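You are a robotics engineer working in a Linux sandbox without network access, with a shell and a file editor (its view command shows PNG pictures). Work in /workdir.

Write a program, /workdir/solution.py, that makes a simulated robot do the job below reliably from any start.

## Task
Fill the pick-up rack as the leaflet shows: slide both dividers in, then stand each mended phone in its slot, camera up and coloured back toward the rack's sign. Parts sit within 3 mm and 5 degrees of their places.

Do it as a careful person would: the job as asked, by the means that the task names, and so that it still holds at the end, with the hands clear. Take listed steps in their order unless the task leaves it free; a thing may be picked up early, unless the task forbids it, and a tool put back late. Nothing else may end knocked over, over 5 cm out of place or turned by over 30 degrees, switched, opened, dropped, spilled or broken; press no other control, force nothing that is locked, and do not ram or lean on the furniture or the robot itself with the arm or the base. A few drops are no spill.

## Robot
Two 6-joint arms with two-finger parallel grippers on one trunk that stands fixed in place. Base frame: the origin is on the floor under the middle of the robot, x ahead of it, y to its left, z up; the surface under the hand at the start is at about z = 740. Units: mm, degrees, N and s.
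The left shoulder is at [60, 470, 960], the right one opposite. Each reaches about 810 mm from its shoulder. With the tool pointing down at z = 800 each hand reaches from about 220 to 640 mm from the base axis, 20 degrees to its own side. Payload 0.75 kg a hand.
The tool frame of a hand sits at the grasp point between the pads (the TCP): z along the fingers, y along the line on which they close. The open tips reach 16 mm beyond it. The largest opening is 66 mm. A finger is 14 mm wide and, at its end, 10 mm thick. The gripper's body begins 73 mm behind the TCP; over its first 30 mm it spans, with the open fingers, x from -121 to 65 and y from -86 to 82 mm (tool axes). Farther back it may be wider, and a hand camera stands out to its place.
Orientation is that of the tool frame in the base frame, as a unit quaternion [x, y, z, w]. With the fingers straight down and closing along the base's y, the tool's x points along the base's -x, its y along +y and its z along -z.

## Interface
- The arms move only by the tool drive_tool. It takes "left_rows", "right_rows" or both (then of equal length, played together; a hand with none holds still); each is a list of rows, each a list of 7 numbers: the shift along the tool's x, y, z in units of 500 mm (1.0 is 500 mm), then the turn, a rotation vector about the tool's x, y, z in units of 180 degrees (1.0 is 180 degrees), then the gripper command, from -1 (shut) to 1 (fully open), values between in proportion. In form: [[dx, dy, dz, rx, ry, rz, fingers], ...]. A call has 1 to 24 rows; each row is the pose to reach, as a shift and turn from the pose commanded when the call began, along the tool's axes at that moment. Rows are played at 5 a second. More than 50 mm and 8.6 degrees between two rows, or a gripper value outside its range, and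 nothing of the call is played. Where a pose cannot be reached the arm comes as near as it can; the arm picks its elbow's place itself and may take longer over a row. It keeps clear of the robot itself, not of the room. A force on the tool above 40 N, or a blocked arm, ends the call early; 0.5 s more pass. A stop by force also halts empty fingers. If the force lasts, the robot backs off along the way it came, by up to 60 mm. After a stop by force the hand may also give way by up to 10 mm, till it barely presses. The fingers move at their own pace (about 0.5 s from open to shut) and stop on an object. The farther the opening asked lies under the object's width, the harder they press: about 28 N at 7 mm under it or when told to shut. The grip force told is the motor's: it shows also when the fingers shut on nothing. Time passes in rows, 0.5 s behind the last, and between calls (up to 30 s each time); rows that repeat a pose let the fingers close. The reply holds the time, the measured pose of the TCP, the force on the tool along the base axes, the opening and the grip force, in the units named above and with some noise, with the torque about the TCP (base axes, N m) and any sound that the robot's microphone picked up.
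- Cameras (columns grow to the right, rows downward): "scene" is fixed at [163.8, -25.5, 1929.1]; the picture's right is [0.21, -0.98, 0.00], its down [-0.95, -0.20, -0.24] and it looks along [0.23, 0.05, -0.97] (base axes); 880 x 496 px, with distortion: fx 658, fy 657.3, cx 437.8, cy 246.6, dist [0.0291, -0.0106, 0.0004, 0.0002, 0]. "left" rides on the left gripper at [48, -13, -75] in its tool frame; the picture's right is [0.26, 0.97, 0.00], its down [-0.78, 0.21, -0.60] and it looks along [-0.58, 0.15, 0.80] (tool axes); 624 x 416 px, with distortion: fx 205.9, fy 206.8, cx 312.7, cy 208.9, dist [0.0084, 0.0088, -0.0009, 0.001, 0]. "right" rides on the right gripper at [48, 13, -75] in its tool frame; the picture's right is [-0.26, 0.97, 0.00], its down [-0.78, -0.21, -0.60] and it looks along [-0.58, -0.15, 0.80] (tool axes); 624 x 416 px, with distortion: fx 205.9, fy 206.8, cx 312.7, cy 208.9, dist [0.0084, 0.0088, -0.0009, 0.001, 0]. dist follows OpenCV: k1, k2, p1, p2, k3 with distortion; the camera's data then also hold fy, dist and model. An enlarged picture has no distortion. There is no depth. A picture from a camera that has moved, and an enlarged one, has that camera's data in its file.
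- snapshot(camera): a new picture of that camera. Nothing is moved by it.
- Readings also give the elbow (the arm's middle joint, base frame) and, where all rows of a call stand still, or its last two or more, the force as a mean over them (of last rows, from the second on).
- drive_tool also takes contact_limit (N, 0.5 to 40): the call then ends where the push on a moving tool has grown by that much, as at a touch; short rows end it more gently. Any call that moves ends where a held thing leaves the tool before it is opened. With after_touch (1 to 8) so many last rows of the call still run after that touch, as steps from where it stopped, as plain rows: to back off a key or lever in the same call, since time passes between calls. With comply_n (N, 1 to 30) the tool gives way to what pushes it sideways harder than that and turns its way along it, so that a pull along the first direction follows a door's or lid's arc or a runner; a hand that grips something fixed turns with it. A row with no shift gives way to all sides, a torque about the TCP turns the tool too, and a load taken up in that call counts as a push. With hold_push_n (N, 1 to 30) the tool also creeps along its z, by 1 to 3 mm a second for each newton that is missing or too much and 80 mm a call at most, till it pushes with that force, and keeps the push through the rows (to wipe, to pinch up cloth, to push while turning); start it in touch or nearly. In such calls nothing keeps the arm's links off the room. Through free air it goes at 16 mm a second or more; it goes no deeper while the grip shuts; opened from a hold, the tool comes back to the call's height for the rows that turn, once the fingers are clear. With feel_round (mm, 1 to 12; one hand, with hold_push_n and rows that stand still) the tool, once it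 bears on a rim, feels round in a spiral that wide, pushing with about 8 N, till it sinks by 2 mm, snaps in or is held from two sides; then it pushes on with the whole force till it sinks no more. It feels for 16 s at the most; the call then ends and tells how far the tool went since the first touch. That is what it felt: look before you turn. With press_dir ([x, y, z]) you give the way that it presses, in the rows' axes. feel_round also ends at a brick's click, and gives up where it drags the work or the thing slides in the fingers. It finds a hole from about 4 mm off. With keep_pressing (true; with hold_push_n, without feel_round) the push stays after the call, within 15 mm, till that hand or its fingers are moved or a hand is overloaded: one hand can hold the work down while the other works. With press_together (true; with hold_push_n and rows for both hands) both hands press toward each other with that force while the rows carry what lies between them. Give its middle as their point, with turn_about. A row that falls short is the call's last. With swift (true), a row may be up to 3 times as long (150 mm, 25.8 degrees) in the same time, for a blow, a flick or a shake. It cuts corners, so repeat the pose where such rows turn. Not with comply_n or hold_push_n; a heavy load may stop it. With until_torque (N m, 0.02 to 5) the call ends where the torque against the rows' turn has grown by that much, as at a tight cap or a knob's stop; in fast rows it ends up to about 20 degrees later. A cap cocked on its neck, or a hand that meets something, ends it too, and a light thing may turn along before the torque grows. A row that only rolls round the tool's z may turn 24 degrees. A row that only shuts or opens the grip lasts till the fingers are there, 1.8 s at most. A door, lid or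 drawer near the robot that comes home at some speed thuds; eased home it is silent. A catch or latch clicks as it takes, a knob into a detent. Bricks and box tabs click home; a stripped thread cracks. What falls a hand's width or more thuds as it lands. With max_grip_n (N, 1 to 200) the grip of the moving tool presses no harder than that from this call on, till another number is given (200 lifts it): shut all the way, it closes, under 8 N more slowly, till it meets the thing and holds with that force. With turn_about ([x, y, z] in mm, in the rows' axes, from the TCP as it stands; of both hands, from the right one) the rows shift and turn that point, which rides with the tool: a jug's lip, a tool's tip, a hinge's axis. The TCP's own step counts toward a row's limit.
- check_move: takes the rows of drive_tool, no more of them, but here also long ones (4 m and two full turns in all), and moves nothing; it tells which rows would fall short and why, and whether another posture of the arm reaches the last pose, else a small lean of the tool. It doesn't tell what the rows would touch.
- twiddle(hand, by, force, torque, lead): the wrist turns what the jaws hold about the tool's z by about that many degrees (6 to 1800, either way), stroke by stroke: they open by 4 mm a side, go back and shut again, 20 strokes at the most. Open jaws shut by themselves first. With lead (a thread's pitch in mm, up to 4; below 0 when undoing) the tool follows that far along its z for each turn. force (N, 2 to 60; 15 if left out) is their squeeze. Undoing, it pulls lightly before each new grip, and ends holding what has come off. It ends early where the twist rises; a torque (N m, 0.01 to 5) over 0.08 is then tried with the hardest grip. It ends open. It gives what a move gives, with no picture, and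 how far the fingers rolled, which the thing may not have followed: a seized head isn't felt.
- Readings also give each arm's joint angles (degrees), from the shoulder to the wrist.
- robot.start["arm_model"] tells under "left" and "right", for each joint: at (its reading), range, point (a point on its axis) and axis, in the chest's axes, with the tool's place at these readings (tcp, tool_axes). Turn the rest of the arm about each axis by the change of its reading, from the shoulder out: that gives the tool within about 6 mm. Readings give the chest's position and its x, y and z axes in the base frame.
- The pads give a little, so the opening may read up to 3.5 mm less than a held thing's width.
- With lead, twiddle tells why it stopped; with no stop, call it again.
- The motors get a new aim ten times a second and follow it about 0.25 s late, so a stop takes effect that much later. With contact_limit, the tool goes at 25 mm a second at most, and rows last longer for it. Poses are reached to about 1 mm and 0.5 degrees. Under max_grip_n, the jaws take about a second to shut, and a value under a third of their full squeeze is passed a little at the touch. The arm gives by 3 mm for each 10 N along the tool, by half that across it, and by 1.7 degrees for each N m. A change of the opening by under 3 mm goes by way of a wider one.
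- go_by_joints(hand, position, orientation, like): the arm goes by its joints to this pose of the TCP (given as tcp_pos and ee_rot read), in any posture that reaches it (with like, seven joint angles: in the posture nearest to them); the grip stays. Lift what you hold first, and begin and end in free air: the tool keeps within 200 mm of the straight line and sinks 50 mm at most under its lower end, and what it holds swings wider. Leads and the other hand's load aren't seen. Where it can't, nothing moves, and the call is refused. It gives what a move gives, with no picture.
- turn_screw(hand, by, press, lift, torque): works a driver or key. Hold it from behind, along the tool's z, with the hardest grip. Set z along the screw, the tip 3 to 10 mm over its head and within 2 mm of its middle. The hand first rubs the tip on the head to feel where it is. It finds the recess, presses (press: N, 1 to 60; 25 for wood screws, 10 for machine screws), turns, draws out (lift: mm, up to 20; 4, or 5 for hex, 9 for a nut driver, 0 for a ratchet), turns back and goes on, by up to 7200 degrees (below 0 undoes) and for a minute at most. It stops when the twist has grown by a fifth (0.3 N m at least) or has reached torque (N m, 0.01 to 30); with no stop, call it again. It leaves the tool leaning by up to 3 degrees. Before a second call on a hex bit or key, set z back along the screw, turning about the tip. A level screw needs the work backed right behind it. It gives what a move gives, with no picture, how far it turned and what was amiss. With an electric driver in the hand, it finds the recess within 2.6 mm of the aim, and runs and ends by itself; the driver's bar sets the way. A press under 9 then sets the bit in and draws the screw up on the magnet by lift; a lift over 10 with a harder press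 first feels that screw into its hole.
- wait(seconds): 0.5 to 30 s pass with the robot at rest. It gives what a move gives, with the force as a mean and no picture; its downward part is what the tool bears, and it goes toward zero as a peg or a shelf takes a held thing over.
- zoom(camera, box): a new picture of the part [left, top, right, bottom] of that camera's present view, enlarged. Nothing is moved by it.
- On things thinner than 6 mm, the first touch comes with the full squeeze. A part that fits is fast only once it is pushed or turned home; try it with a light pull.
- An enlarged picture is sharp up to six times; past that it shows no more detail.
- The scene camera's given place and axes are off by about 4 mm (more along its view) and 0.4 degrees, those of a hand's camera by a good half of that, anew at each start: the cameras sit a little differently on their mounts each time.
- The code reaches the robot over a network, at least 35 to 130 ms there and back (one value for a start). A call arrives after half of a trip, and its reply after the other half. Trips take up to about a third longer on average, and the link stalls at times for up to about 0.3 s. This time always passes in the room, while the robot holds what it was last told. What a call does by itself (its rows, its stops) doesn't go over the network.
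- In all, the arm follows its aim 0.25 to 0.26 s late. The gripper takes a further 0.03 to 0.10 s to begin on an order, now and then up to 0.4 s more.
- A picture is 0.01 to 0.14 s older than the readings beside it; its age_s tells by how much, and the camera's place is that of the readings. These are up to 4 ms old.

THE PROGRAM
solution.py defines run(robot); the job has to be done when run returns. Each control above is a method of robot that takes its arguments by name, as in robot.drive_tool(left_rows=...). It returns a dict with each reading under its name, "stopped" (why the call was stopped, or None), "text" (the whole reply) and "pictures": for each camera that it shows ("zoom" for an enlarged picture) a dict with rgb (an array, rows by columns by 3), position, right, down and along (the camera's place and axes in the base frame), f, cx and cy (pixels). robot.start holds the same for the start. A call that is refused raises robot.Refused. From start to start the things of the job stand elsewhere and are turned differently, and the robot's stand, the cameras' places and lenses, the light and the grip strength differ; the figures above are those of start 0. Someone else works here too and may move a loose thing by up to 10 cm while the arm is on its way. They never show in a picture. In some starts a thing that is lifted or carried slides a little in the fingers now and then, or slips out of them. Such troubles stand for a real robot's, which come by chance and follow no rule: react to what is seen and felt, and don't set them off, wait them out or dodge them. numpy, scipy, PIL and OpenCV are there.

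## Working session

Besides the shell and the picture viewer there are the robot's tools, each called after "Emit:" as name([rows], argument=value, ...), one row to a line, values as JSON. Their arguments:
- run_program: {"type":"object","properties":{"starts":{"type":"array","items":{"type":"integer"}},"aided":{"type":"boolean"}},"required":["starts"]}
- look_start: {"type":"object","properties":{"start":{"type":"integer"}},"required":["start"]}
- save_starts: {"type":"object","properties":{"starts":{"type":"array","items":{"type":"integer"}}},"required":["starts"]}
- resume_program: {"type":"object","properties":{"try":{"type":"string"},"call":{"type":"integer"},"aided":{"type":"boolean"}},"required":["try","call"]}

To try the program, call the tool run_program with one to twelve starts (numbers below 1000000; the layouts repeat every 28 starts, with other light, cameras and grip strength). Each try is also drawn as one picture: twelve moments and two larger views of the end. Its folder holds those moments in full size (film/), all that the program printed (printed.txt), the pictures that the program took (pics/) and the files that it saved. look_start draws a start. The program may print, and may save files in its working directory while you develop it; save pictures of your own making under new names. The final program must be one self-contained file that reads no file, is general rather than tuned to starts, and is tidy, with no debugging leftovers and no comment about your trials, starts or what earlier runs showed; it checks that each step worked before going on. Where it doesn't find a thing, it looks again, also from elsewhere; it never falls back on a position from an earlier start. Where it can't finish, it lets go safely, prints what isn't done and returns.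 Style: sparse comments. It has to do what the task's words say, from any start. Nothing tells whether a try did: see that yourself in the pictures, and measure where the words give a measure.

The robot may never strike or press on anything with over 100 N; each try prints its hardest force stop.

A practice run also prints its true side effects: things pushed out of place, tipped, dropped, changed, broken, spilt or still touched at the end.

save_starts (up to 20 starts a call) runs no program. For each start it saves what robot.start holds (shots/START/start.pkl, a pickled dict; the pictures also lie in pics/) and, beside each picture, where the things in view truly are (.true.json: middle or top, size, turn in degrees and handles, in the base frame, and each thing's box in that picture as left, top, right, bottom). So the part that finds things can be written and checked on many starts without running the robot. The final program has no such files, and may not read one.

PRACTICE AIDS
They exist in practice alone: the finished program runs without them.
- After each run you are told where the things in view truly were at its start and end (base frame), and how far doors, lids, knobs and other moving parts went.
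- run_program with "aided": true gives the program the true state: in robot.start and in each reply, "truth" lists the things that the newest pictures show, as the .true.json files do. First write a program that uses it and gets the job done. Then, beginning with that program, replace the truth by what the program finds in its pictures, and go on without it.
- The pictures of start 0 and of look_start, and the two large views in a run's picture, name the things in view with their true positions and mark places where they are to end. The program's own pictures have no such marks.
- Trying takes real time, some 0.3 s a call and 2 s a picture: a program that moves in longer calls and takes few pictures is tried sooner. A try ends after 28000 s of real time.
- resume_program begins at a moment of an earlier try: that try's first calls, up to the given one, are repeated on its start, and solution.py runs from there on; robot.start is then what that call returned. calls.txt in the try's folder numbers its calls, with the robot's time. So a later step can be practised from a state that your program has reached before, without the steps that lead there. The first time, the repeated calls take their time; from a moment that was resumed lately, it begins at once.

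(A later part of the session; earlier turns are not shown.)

```bash
cd /workdir/dev; cat p6_control.py
```

```text
# ---------------------------------------------------------------- moving and looking


class Trouble(Exception):
    """A step did not work."""


class Arm:
    """Joint angles q are as read; poses are true ones, as far as the calibration knows."""

    def __init__(self, side, start):
        self.side, self.errors = side, np.zeros(9)
        self.take(start)
        self.mount = self.lens = inv(forward(side, self.q)) @ View(start["pictures"][side]).told
        self.aim, self.opening = self.q.copy(), OPEN
        self.load = self.grasp = self.seized = None
        self.drags, self.askew = [6.0], 0
        self.lag = np.c_[[0, 1.55, 0.3, 0, 0, 0], [0.19, 1.15, 0.46, 0.2, 0.24, 0.22], [0, 1.1, 0, 0.35, 0.27, 0]]
        self.doubt = np.array([np.diag([0.1, 0.02, 0.05])] * 6)

    def take(self, reply):
        self.told_angles = list(reply[self.side + "_joint angles"])
        self.q = np.delete(self.told_angles, 2) * MIRROR[self.side]
        self.width, self.upward_force = reply[self.side + "_gripper_width"], reply[self.side + "_wrist_force"][2]

    def stretched(self):
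        """With the elbow nearly straight, the joints' friction alone can read as a force that stops a move."""
        return self.q[2] < 56

    def holds(self, grasp):
        return abs(self.width - grasp.width + 0.8) < min(4.5, 0.45 * grasp.width)

    def tool(self, q=None, errors=None):
        errors = self.errors if errors is None else errors
        T = forward(self.side, (self.q if q is None else q) + errors[..., :6])
        T[..., :3, 3] += errors[..., 6:]
        return T

    def joints(self, T):
        return inverse(self.side, shift(*-self.errors[6:]) @ T) - self.errors[:6]

    def load_pose(self):
        return self.tool() @ inv(self.grasp.G)

    def bones(self, q):
        elbow, wrist, T = links(self.side, q + self.errors[:6])
        chain = np.stack([(SHOULDER[self.side] + elbow) / 2, elbow, wrist, T[..., :3, 3] - 140 * T[..., :3, 2]], -2)
        return chain + self.errors[6:]

    def aims(self, path):
        """Commands that lead each joint by what its friction and sag will hold it back."""
        at, aim, way, out = self.q.copy(), self.aim.copy(), np.zeros(6), []
        for q in path:
            moves = abs(q - at) > 0.09
            way = np.where(moves, np.sign(q - at), way)
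            aim = np.where(moves, q - (self.lag * lag_terms(q, way)).sum(1), aim)
            at = np.where(moves, q, at)
            out.append(aim)
        return np.array(out), way

    def at_ease(self, share):
        """A command that holds the arm where it is, without pushing against friction or what it touches."""
        neutral = self.q - (self.lag * lag_terms(self.q, np.zeros(6))).sum(1)
        return neutral + np.clip(self.aim - neutral, -share * self.lag[:, 1], share * self.lag[:, 1])

    def learn_lag(self, before, way):
        for j, terms in enumerate(lag_terms(self.q, way)):
            self.doubt[j] += np.diag([0.001, 0.0002, 0.0001]) * (1 + min(abs(self.q - before).max(), 30) / 3)
            surprise = np.clip(self.q[j] - self.aim[j] - terms @ self.lag[j], -1.2, 1.2)
            if way[j] and (abs(self.q[j] - before[j]) > 0.15 or surprise * way[j] < 0):
                gain = self.doubt[j] @ terms / (terms @ self.doubt[j] @ terms + 0.06)
                self.lag[j] += gain * surprise
                self.lag[j, 1] = np.clip(self.lag[j, 1], 0, 2.5)
                self.doubt[j] -= np.outer(gain, terms @ self.doubt[j])


def lag_terms(q, way):
    """For each joint an offset, friction against its way, and sag under the weight that it bears."""
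    angles = np.radians([q[1] + BEND, q[1] + q[2], q[3], q[4]])
    (upper, fore, roll, bend), cosines = np.sin(angles), np.cos(angles)
    weight = np.array([0, upper + 0.85 * fore - 1.4, 0, -fore * roll * bend,
                       fore * cosines[2] * cosines[3] + cosines[1] * bend, 0])
    return np.c_[np.ones(6), -way * (1 + weight * [0, 0.5, 0, 0, 0, 0]), weight]


def row_lengths(side, path):
    """How many rows at full speed each leg of a path of joint angles takes."""
    T = forward(side, path)
    cosine = (np.einsum("nij,nij->n", T[1:, :3, :3], T[:-1, :3, :3]) - 1) / 2
    return np.max([np.linalg.norm(np.diff(T[:, :3, 3], axis=0), axis=1) / 47,
                   np.degrees(np.arccos(cosine.clip(-1, 1))) / 8.2, abs(np.diff(path, axis=0)).max(1) / 12], 0)


def split_legs(path, extra):
    return np.vstack([path[:1]] + [np.linspace(a, b, int(n) + 2)[1:] for a, b, n in zip(path, path[1:], extra)])


def subdivide(path, step):
    return split_legs(path, abs(np.diff(path, axis=0)).max(1) / step)


class Calibration:
    """Joint zeros, base shifts and the scene camera's mount, fitted to each arm's sightings of one thing."""

    PARTS = {"left": np.arange(9), "right": np.arange(9, 18), "scene": np.arange(18, 24)}
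    PRIOR = np.array(([1, 0.5, 0.5, 3, 2, 3, 3, 3, 3] * 2) + [4, 4, 6, 0.4, 0.4, 0.4]) ** -2.0

    def __init__(self, arms):
        self.arms, self.values, self.marks = arms, np.zeros(24), {}
        self.covariance = np.diag(1 / self.PRIOR)

    def camera(self, view, values=None):
        values = self.values[None, self.PARTS[view.camera]] if values is None else values
        if view.camera == "scene":
            return view.told @ np.array([twist(v) for v in values])
        return self.arms[view.camera].tool(view.q, values) @ self.arms[view.camera].lens

    def slopes(self, view, before, after):
        """The twist of before @ camera @ after, and how it changes with the camera's values."""
        part = self.PARTS[view.camera]
        trials = self.values[part] + np.vstack([0 * part, 0.01 * np.eye(len(part))])
        r = untwist(before @ self.camera(view, trials) @ after)
        return r[0], (r[1:] - r[0]).T / 0.01

    def doubt(self, view):
        """Root of the spread of a camera's pose, in its own frame."""
        J, part = self.slopes(view, inv(view.T), np.eye(4))[1], self.PARTS[view.camera]
        rest = [0.1, 0.01] if view.camera == "scene" else [1.0, 0.4]
        return np.linalg.cholesky(J @ self.covariance[np.ix_(part, part)] @ J.T + np.diag(np.repeat(rest, 3) ** 2))

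    def begin(self, arm, thing, view, fit):
        self.values[self.PARTS[arm.side]] = 0
        self.marks[arm.side] = SimpleNamespace(pose=view.T @ fit.M, level=thing.solid is RACK, sightings=[])
        self.add(arm, view, fit)

    def add(self, arm, view, fit):
        mark, far = self.marks[arm.side], view.camera == "scene"
        own = [0.2] * 3 + [0.05] * 3 if mark.level else [0.3] * 3 + ([4, 4, 0.3] if far else [0.7, 1.2, 0.2])
        ray = pose(rot(np.degrees(np.cross([0, 0, 1], unit(fit.M[:3, 3])))))
        seen = [0.5, 0.5, 6 if mark.level else 15, 0.03, 0.03, 0.03] if far else [0.8] * 3 + [0.2] * 3
        root = spread((inv(fit.M) @ ray, seen), (np.eye(4), own))
        mark.sightings.append((view, fit.M, inv(root @ root.T + 4 * inv(fit.information + 1e-3 * np.eye(6)))))
        self.solve()
        view.T = self.camera(view)[0]

    def solve(self):
        marks = list(self.marks.values())
        for tolerance in 1e4, 300, 40, 20, 20:
            H = np.diag(np.r_[self.PRIOR, np.zeros(6 * len(marks))])
            pull = np.r_[-self.PRIOR * self.values, np.zeros(6 * len(marks))]
            for k, mark in enumerate(marks):
                own = np.arange(24 + 6 * k, 30 + 6 * k)
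                if mark.level:
                    H[own[2:5], own[2:5]] += 30
                    pull[own[2:5]] += 30 * untwist(inv(mark.pose) @ levelled(mark.pose))[2:5]
                for view, M, weight in mark.sightings:
                    r, J = self.slopes(view, inv(mark.pose), M)
                    J, index = np.c_[J, -np.eye(6)], np.r_[self.PARTS[view.camera], own]
                    weight = weight / (1 + r @ weight @ r / tolerance)
                    H[np.ix_(index, index)] += J.T @ weight @ J
                    pull[index] -= J.T @ weight @ r
            step = np.linalg.solve(H, pull)
            self.values += step[:24]
            for mark, d in zip(marks, step[24:].reshape(-1, 6)):
                mark.pose = mark.pose @ twist(d)
        self.covariance = inv(H)[:24, :24]
        for side, arm in self.arms.items():
            arm.errors = self.values[self.PARTS[side]]


class Rig:
    """The robot's arms and cameras."""

    def __init__(self, robot):
        self.robot = robot
        self.arms = {side: Arm(side, robot.start) for side in SIDES}
        self.left, self.right = self.arms.values()
        self.calibration = Calibration(self.arms)
        self.cameras = {name: View(picture) for name, picture in robot.start["pictures"].items()}
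        self.gain = np.float32(1)

    def send(self, arm, aims):
        """Plays commands as rows; True if they were stopped."""
        path = np.vstack([arm.aim, aims])
        aims = split_legs(path, row_lengths(arm.side, path) / 1.03)[1:]
        return any(self.play(arm, chunk) for chunk in np.array_split(aims, (len(aims) - 1) // 22 + 1))

    def play(self, arm, aims):
        base = inv(forward(arm.side, arm.aim))
        fingers = float(np.clip(2 * arm.opening / OPEN - 1, -1, 1))
        rows = [[*(untwist(base @ T) / ([500] * 3 + [180] * 3)).tolist(), fingers] for T in forward(arm.side, aims)]
        try:
            reply = self.robot.drive_tool(**{arm.side + "_rows": rows})
        except self.robot.Refused as refusal:
            raise Trouble(f"a move was refused: {refusal}")
        for each in self.arms.values():
            each.take(reply)
        arm.aim = aims[-1].copy()
        if reply["stopped"]:
            self.anchor(arm)
        if arm.load and not arm.holds(arm.grasp):
            thing, arm.load = arm.load, None
            raise Trouble(f"the {thing.name} has left the {arm.side} hand")
        return reply["stopped"]

    def anchor(self, arm):
        """Rows count from the commanded pose, which is unknown at first and after a stop. This sets it anew."""
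        arm.aim = arm.at_ease(0)
        T = forward(arm.side, arm.aim)
        try:
            arm.take(self.robot.go_by_joints(hand=arm.side, position=T[:3, 3].tolist(), like=arm.told_angles,
                                             orientation=Rotation.from_matrix(T[:3, :3]).as_quat().tolist()))
        except self.robot.Refused:
            arm.aim = arm.q.copy()

    def drive(self, arm, path, speed=1.0, free=True):
        """Follows joint angles, easing in and out; True if it was stopped."""
        before = arm.q.copy()
        fine = subdivide(np.vstack([arm.q, path]), 0.4)
        aims, way = arm.aims(fine[1:])
        done = np.cumsum(row_lengths(arm.side, fine))
        asked = np.cumsum(row_lengths(arm.side, np.vstack([arm.aim, aims])))
        picks, i = [], -1
        while i < len(aims) - 1:
            at, led = (done[i], asked[i]) if picks else (0, 0)
            step = min(speed, 0.35 + 0.8 * at, 0.12 + 0.55 * (done[-1] - at))
            i = max(i + 1, min(np.searchsorted(done, at + step), np.searchsorted(asked, led + 1)) - 1)
            picks.append(i)
        stopped = self.send(arm, aims[picks])
        if free and not stopped:
            arm.learn_lag(before, way)
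        return stopped

    def line(self, arm, T, speed=0.5, free=True):
        """A straight move; free says that nothing is touched on the way."""
        for attempt in range(5):
            start = arm.tool()
            count = int(max(np.divide(apart(start, T), (5, 2)))) + 1
            path = arm.joints(np.array([between(start, T, (k + 1) / count) for k in range(count)]))
            if (path < LOWEST - [5, 5, 10, 5, 9, 5]).any() or (path > HIGHEST + [5, 4, 8, 5, 4, 5]).any() or \
                    abs(np.diff(path, axis=0, prepend=arm.q[None])).max() > 40:
                raise Trouble(f"the {arm.side} arm cannot get there in a straight line")
            if not self.drive(arm, path, speed, free):
                break
            if attempt == 4 or not arm.stretched():
                raise Trouble(f"the {arm.side} hand has met something")
        if free and start[2, 3] - T[2, 3] > 8:
            arm.drags = arm.drags[-5:] + [arm.upward_force]

    def settle(self, arm, T, miss, run_up=None, speed=0.4, free=True, tries=6):
        """Goes to a pose till miss() is under 1. Friction is most alike if it comes from run_up each time."""
        for attempt in range(tries):
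            if miss() < 1 + 0.12 * attempt:
                return True
            if run_up is not None and attempt in (2, 4):
                self.line(arm, run_up, speed, free)
            self.line(arm, T, speed, free)
        return miss() < 2

    def grip(self, arm, opening, ease=False):
        if opening != arm.opening:
            arm.opening = opening
            for _ in range(3):
                if not self.send(arm, np.array([arm.at_ease(0.3) if ease else arm.aim] * 2)):
                    break

    def zoom(self, camera, points, margin=12):
        """An enlarged picture of these points."""
        full, arm = self.cameras[camera], self.arms.get(camera)
        if arm:
            full.T = arm.tool() @ arm.mount
        u = np.clip(full.project(points), 0, full.size)
        middle = (u.max(0) + u.min(0)) / 2
        half = np.maximum((u.max(0) - u.min(0)) / 2 + margin, full.size / 12)
        corners = np.r_[np.maximum(middle - half, 0), np.minimum(middle + half, full.size)]
        try:
            picture = self.robot.zoom(camera=camera, box=[int(c) for c in corners])["pictures"]["zoom"]
        except self.robot.Refused as refusal:
            raise Trouble(f"a picture was refused: {refusal}")
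        view = View(picture, np.float32(1) if arm else self.gain)
        view.camera = camera
        if arm:
            view.q = arm.q
            view.blockers = [(fingers_solid(arm.width, 0.6), inv(arm.lens))]
        view.T = self.calibration.camera(view)[0]
        return view
```

```bash
cd /workdir/dev; cat p8_bench.py
```

```text
# ---------------------------------------------------------------- what stands where

PRINTER = Solid([box(-53, 53, -58, 58, 0, 74)])
STAND, TWIN_GAP = Solid([box(-7, 7, -37, 37, -4, 16)]), 39.5
PLATFORM = box(-300, 215, -750, 750, 0, 850)
ROUGH, FAIR, FINE = np.array([[4, 4, 5, 7, 7, 4], [2, 2, 5, 6, 6, 1.5], [1, 1, 1, 1.5, 1.5, 0.7]], float)
AT_REST, FLAT = np.array([[1, 1, 0.3, 0.05, 0.05, 0.4], [2, 2, 2, 0.4, 0.4, 1.5]])
MAT, CLUTTER = TABLE + 11, TABLE + 21
NUDGED, STANDING, UPRIGHT = np.array([[8, 8, 1, 1, 1, 4], [4, 5, 3, 0.3, 2.5, 2], [4, 4, 5, 0.7, 1.4, 2.4]])
AROUND = np.vstack([lattice(box(*sides, 0, 0), 4) for sides in (
    (-37, 37, -70, -70), (-37, 37, 70, 70), (-37, -37, -70, 70), (37, 37, -70, 70))])


def laid_flat(T):
    return pose(rot(np.degrees(np.cross(T[:3, 2], [0, 0, np.sign(T[2, 2])]))) @ T[:3, :3], T[:3, 3])


class Thing:
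    def __init__(self, name, solid, colour, place=None):
        self.name, self.solid, self.colour, self.place = name, solid, colour, place
        self.pose = self.doubt = self.home = self.seat = None
        self.misses, self.blanks, self.end = [], [], 0.0
        self.checked = self.sought = self.fetched = False
        self.block = box(*np.c_[solid.points.min(0), solid.points.max(0)].ravel())
        self.hull_points = lattice(self.block, 20)
        if solid is not PHONE:
            self.block = solid.points[ConvexHull(solid.points).vertices]

    def expect(self, T, doubt=FINE):
        self.pose, self.doubt = T, doubt

    def points(self):
        return apply(self.pose, self.block)

    def weigh_ends(self, evidence):
        """Adds to the evidence that a phone's lenses lie at its +y end, and turns its frame if they do not."""
        turn = pose(rz(180 * (self.end + evidence < 0)))
        self.pose, self.end = self.pose @ turn, abs(self.end + evidence)
        return turn

    def miss_costs(self, T):
        """Counts against tool poses that are like those which failed."""
        distances = [np.linalg.norm((T - miss)[:, :3, 2:] * [30, 1], axis=(1, 2)) for miss in self.misses]
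        return sum(9 * np.exp(-distance / 20) for distance in distances)

    def error(self):
        """How far it stands from its place, in mm and degrees."""
        middle = shift(*self.block.mean(0))
        return apart(self.seat @ middle, self.place @ middle)

    def in_place(self, distance=3.0, angle=5.0):
        return self.checked and self.error()[0] < distance and self.error()[1] < angle


class Bench:
    def __init__(self, rig):
        self.rig, self.calibration = rig, rig.calibration
        self.rack = Thing("rack", RACK, "rack")
        self.dividers = [Thing(f"{which} divider", DIVIDER, "divider", shift(x, 0, GROOVE_FLOOR))
                         for which, x in (("left", -GROOVE_X), ("right", GROOVE_X))]
        self.rows = [[Thing(f"{colour} phone", PHONE, colour, pose(rx(90), (x, y, floor + 62.5)))
                      for colour, x in zip(colours, SLOT_X)]
                     for colours, y, floor in zip(LEAFLET, SLOT_Y, SLOT_FLOORS)]
        self.phones = sum(self.rows, [])
        self.things = [self.rack] + self.phones + self.dividers
        self.fixtures, self.edge, self.ground = [], AREA[0, :2], MAT

    def holder(self, thing):
        return next((arm for arm in self.rig.arms.values() if arm.load is thing), None)

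    def loose(self, thing):
        return thing.seat is None and not self.holder(thing)

    def racked(self, thing):
        return thing is self.rack or thing.seat is not None

    def resting(self, *but):
        return [t for t in self.things if t.pose is not None and t not in but and not self.holder(t)]

    def riders(self, thing):
        return [t for t in self.things if thing is self.rack and t.seat is not None]

    def extent(self, thing):
        return np.vstack([apply(t.pose, t.hull_points) for t in [thing] + self.riders(thing)])

    def world(self, arms=(), but=(), floor=TABLE + 40, filled=False):
        """Everything in the way, these arms included, with the rack as it is or filled. The floor covers clutter."""
        pieces = [box(200, 1100, -900, 1200, 0, floor), PLATFORM] + self.fixtures
        if filled and self.rack.pose is not None:
            pieces += [apply(self.rack.pose @ thing.place, thing.block) for thing in self.phones + self.dividers]
        for thing in self.resting(*but):
            if thing is self.rack and floor <= TABLE:
                pieces += [apply(thing.pose, piece) for piece in RACK.corners]
            elif thing.points()[:, 2].max() > floor:
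                pieces.append(thing.points())
        for arm in arms:
            pieces += arm_pieces(arm)
            if arm.load and arm.load not in but:
                pieces.append(apply(arm.load_pose(), arm.load.block))
        return Solid(pieces)

    def zoom(self, camera, points, margin=12):
        """An enlarged picture in which the arms are known to hide things."""
        view = self.rig.zoom(camera, points, margin)
        for arm in self.rig.arms.values():
            if arm.side != camera:
                view.blockers.append((Solid(arm_pieces(arm)), inv(view.T)))
        return view

    def fit(self, thing, view, T, root):
        M, own = inv(view.T) @ T, view.blockers
        u = view.project(apply(T, thing.block))
        view.blockers = list(own)
        for other in self.things:
            where = T @ other.seat if other in self.riders(thing) else other.pose
            if self.holder(other):
                where = self.holder(other).load_pose()
            if other is not thing and where is not None:
                v = view.project(apply(where, other.block))
                if (v.max(0) > u.min(0)).all() and (v.min(0) < u.max(0)).all():
                    view.blockers.append((other.solid, inv(view.T) @ where))
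        if thing.solid is DIVIDER and self.loose(thing):
            view.blockers.append((STAND, M))
        fit = fit_rack(view, M, root) if thing is self.rack else \
            fit_outline(view, thing.solid, M, root, COLOURS[thing.colour])
        if thing.solid is DIVIDER or thing.solid is PHONE and aspect(fit.M) > -0.6:
            fit = fit._replace(quality=fit.quality / self.off_colour(thing, view, fit.M))
        view.blockers = own
        return fit

    def off_colour(self, thing, view, M):
        """1 for a fitting colour, else more. Each enlarged picture has its own exposure and may wash a phone out."""
        seen, exposures = tone(view.colour_of(thing.solid, M)), (1, 1.2, 1.45, 1.75) if thing.solid is PHONE else [1]
        far = min(unlike(seen, view.tone_of(thing.colour, exposure)) for exposure in exposures)
        return max(1, far / (2.2 if self.loose(thing) else 4))

    def measure(self, thing, view):
        """Fits a thing at rest near where it is believed to be, and failing that a little way off or lying level."""
        T = levelled(thing.pose) if thing is self.rack else thing.pose
        doubts = (np.eye(4), thing.doubt), (inv(T) @ view.T, self.calibration.doubt(view))
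        fit = self.fit(thing, view, T, spread(*doubts))
        nudge = np.eye(4), NUDGED
        if self.racked(thing):
            nudge = inv(T) @ self.rack.pose, NUDGED * [1, 1, 0, 0, 0, 1]
        guesses = [(T, spread(*doubts, nudge))]
        if thing.solid is PHONE and self.loose(thing):
            guesses.insert(0, (laid_flat(T), spread((np.eye(4), [3, 3, 4, 0.5, 0.5, 2]), doubts[1])))
        for guess in guesses:
            if fit.quality < (0.62 if thing is self.rack else 0.76):
                other = self.fit(thing, view, *guess)
                fit = other if other.quality > max(fit.quality + 0.07, 0.6) else fit
        return fit

    def note(self, thing, view, fit):
        thing.pose = view.T @ fit.M
        if self.racked(thing):
            self.rack.expect(thing.pose if thing is self.rack else thing.pose @ inv(thing.seat), AT_REST)
            for each in self.riders(self.rack):
                each.pose = self.rack.pose @ each.seat
        elif thing.solid is DIVIDER:
            # In its stand a divider's foot is level.
            level = pose(rx(-np.degrees(np.arcsin(thing.pose[2, 1]))))
            thing.pose = thing.pose @ shift(z=80) @ level @ shift(z=-80)
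            thing.doubt = STANDING * (1 if view.camera == "scene" else 0.5)
        elif view.camera != "scene":
            thing.doubt = FINE
        else:
            # From afar a phone's height and tilt hardly show. With bare table all round it, it lies flat.
            flat = (self.ground_under(apply(thing.pose, AROUND)) == TABLE).mean() > 0.95
            ray = thing.pose[:3, 3] - view.T[:3, 3]
            thing.pose[:3, 3] = view.T[:3, 3] + ray * ((TABLE + 4 if flat else LEVEL - 2) - view.T[2, 3]) / ray[2]
            if flat:
                thing.expect(laid_flat(thing.pose), FLAT)

    def from_above(self, thing):
        view = self.zoom("scene", self.extent(thing), 10)
        fit = self.measure(thing, view)
        if fit.quality < 0.48:
            raise Trouble(f"the {thing.name} is not where it was")
        return view, fit

    def free(self, top, *but):
        """Where on the table no other known thing shows."""
        taken = np.zeros(top.seen.shape, np.float32)
        for points in self.fixtures + [t.points() for t in self.resting(*but)]:
            taken += top.shape(points)
        return (cv2.dilate(taken, np.ones((3, 3))) == 0) & top.seen

    def on_table(self, top, margin=0):
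        return (top.points[..., :2] > self.edge - margin).all(2)

    def survey_ground(self, top):
        """How high things may stand on the table, judged by colour: not at all on green, and little on dark grey."""
        a, b, light = np.moveaxis(top.tones, -1, 0)
        bare = top.seen & (a < -0.1) & (abs(b) < 0.3) | ~self.on_table(top)
        other = top.seen & ~bare & ((np.hypot(a, b) > 0.13) | (light > 5.15))
        other = cv2.morphologyEx(np.uint8(other), cv2.MORPH_OPEN, np.ones((4, 4)))
        self.ground = np.where(bare, TABLE, np.where(other, CLUTTER, np.where(top.seen, MAT, self.ground)))

    def ground_under(self, points, reach=0):
        ground = maximum_filter(self.ground, 2 * round(reach / CELL) + 1)
        cells = np.clip(np.rint((points[..., :2] - AREA[0, :2]) / CELL).astype(int), 0, np.array(ground.shape) - 1)
        return ground[cells[..., 0], cells[..., 1]]

    def survey_table(self, top):
        """Finds the table's edges and the leaflets that lean at its back."""
        green = top.likeness("table") > 0.4
        self.edge = top.points[np.argmax(green.sum(1) > 60), np.argmax(green.sum(0) > 25), :2]
        self.survey_ground(top)
        paper = (top.likeness("white") > 0.3) & self.on_table(top, -10) & self.free(top)
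        count, labels = cv2.connectedComponents(paper.astype(np.uint8))
        for P in (top.points[labels == k, :2] for k in range(1, count)):
            if P[:, 0].max() > 760 and np.ptp(P[:, 1]) > 140:
                # Only the sheet's foot is on the table: the straight front edge of what shows.
                turns = [rz(angle)[:2, :2] for angle in range(-16, 17, 2)]
                R, foot = max(((R, Q[Q[:, 0] < Q[:, 0].min() + 15]) for R, Q in zip(turns, P @ turns)),
                              key=lambda option: len(option[1]))
                (x, right), left = foot.min(0), foot[:, 1].max()
                sheet = [(x + back, y, TABLE + up) for back, up in ((0, 0), (110, 280), (250, 0))
                         for y in (right - 10, left + 10)]
                self.fixtures.append(np.array(sheet) @ block_diag(R.T, 1))

    def survey_printer(self, top):
        likeness = np.maximum(top.likeness("printer"), 0.5 * top.likeness("white")) * self.free(top)
        score, T = top.match(likeness * self.on_table(top), PRINTER.points, [shift(z=TABLE)], 1)[0]
        if score > 0.22:
            fit = fit_outline(top.view, PRINTER, inv(top.view.T) @ T, np.diag([9, 9, 0.1, 0.1, 0.1, 4]),
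                              COLOURS["printer"])
            self.fixtures.append(apply(top.view.T @ fit.M, PRINTER.points * 1.04) if fit.quality > 0.5 else
                                 apply(T, PRINTER.points * 1.12))

    def likely_poses(self, thing, top, face_down, hints):
        """Yields poses on the table at which a thing may be, each with an enlarged picture."""
        riders, divider = self.riders(thing), thing.solid is DIVIDER
        twins = [t for t in self.resting(thing) if divider and t.solid is DIVIDER and self.loose(t)]
        for T in [*hints, *(twin.pose @ shift(x) for twin in twins for x in (-TWIN_GAP, TWIN_GAP))]:
            yield T, self.zoom(top.view.camera, apply(T, thing.block), 10)
        height = {RACK: TABLE, PHONE: LEVEL, DIVIDER: TABLE + 4}[thing.solid]
        colours = ["screen"] if face_down else [t.colour for t in [thing] + riders]
        points = np.vstack([thing.block] + [apply(t.seat, t.block) for t in riders])
        likeness = top.likeness(*colours) * self.free(top, thing, *riders)
        likeness *= self.on_table(top, 75 if thing is self.rack else 15)
        if divider:
            likeness = cv2.dilate(likeness, np.ones((3, 3)))
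        turns = stances(height, 8, 360 if riders or divider else 180, ry(180 * face_down))
        for score, T in top.match(likeness, points, turns, 10 if divider else 4):
            if score > 0.05:
                close = TopView(self.zoom(top.view.camera, apply(T, points), 10))
                likeness = close.likeness(*colours) * self.free(close, thing, *riders)
                turns = [pose(rz(a) @ T[:3, :3], (0, 0, height)) for a in range(-12, 13, 3)]
                yield close.match(likeness, points, turns, 1, T[:2, 3])[0][1], close.view

    def merit(self, thing, top, view, fit):
        """How much a fit looks like the thing itself, and not like print, a mat or what was mistaken for it before."""
        merit, T = fit.quality, view.T @ fit.M
        if thing.solid is PHONE:
            merit *= plainness(view, fit.M) ** 0.5
        if thing.solid is PHONE and aspect(fit.M) > 0:
            # Only in the overview are the colours steady enough to tell one phone from another.
            seen = tone(top.view.colour_of(PHONE, inv(top.view.T) @ T))
            far = {phone: unlike(seen, top.view.tone_of(phone.colour)) for phone in self.phones}
            merit /= max(1, far[thing] / 2.2, 0.7 + 3 * (far[thing] - min(far.values())))
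            merit *= 1 if abs(camera_end(view, fit.M)) > 1 else 0.8
        if view.camera == "scene":
            merit *= 0.7 ** sum(apart(blank, T)[0] < 20 for blank in thing.blanks)
        return merit

    def find(self, thing, top, least=0.5, face_down=False, hints=()):
        """Searches the table for a thing and checks the likely places in enlarged pictures."""
        phone, best = thing.solid is PHONE, (least - 0.05 * bool(self.riders(thing)), None, None)
        enough = 0.58 if thing is self.rack else 0.72
        for T, view in self.likely_poses(thing, top, face_down, hints):
            for variant in [shift(y=y) for y in (0, 13, -13)] if phone else [pose(rz(0)), pose(rz(180))]:
                fit = self.fit(thing, view, T @ variant, np.diag(ROUGH if phone else UPRIGHT))
                best = max(best, (self.merit(thing, top, view, fit), view, fit), key=lambda b: b[0])
                if phone and (best[0] > enough or fit.quality < 0.25):
                    break
            if best[1] and best[0] > enough:
                break
        _, view, fit = best
        if view is None:
            return False
        thing.doubt, thing.end = FAIR, 0.0
        self.note(thing, view, fit)
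        if phone:
            thing.weigh_ends(camera_end(view, fit.M))
        return True

    def overview(self, camera="scene"):
        return TopView(self.zoom(camera, lattice(AREA, 60), 0))

    def survey_rack(self):
        """Measures the rack from above, where it was or wherever it is now. Returns the picture, if it is seen."""
        for search in False, True:
            if self.find(self.rack, self.overview()) if search else self.rack.pose is not None:
                view = self.zoom("scene", self.extent(self.rack), 10)
                fit = self.measure(self.rack, view)
                if fit.quality > 0.55:
                    self.note(self.rack, view, fit)
                    return view
        return None

    def survey(self):
        """Finds the rack and all that lies loose, from the scene camera. What an arm hides is taken to stay put."""
        if not self.fixtures:
            self.rig.gain = self.rig.gain * self.overview().white_balance()
        top = self.overview()
        loose = [t for t in self.phones + self.dividers if self.loose(t)]
        loose = [t for t in loose if t.pose is None or not top.view.hidden(apply(inv(top.view.T), t.points())).any()]
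        hints = {t: [t.pose] if t.pose is not None and t.pose[2, 3] < CLUTTER + 10 else [] for t in loose}
        for thing in loose:
            thing.expect(None)
        self.fixtures = []
        self.survey_rack()
        self.survey_table(top)
        for least, thing in product((0.7, 0.5), loose):
            if thing.pose is None:
                self.find(thing, top, least, hints=hints[thing])
        self.survey_printer(top)
```

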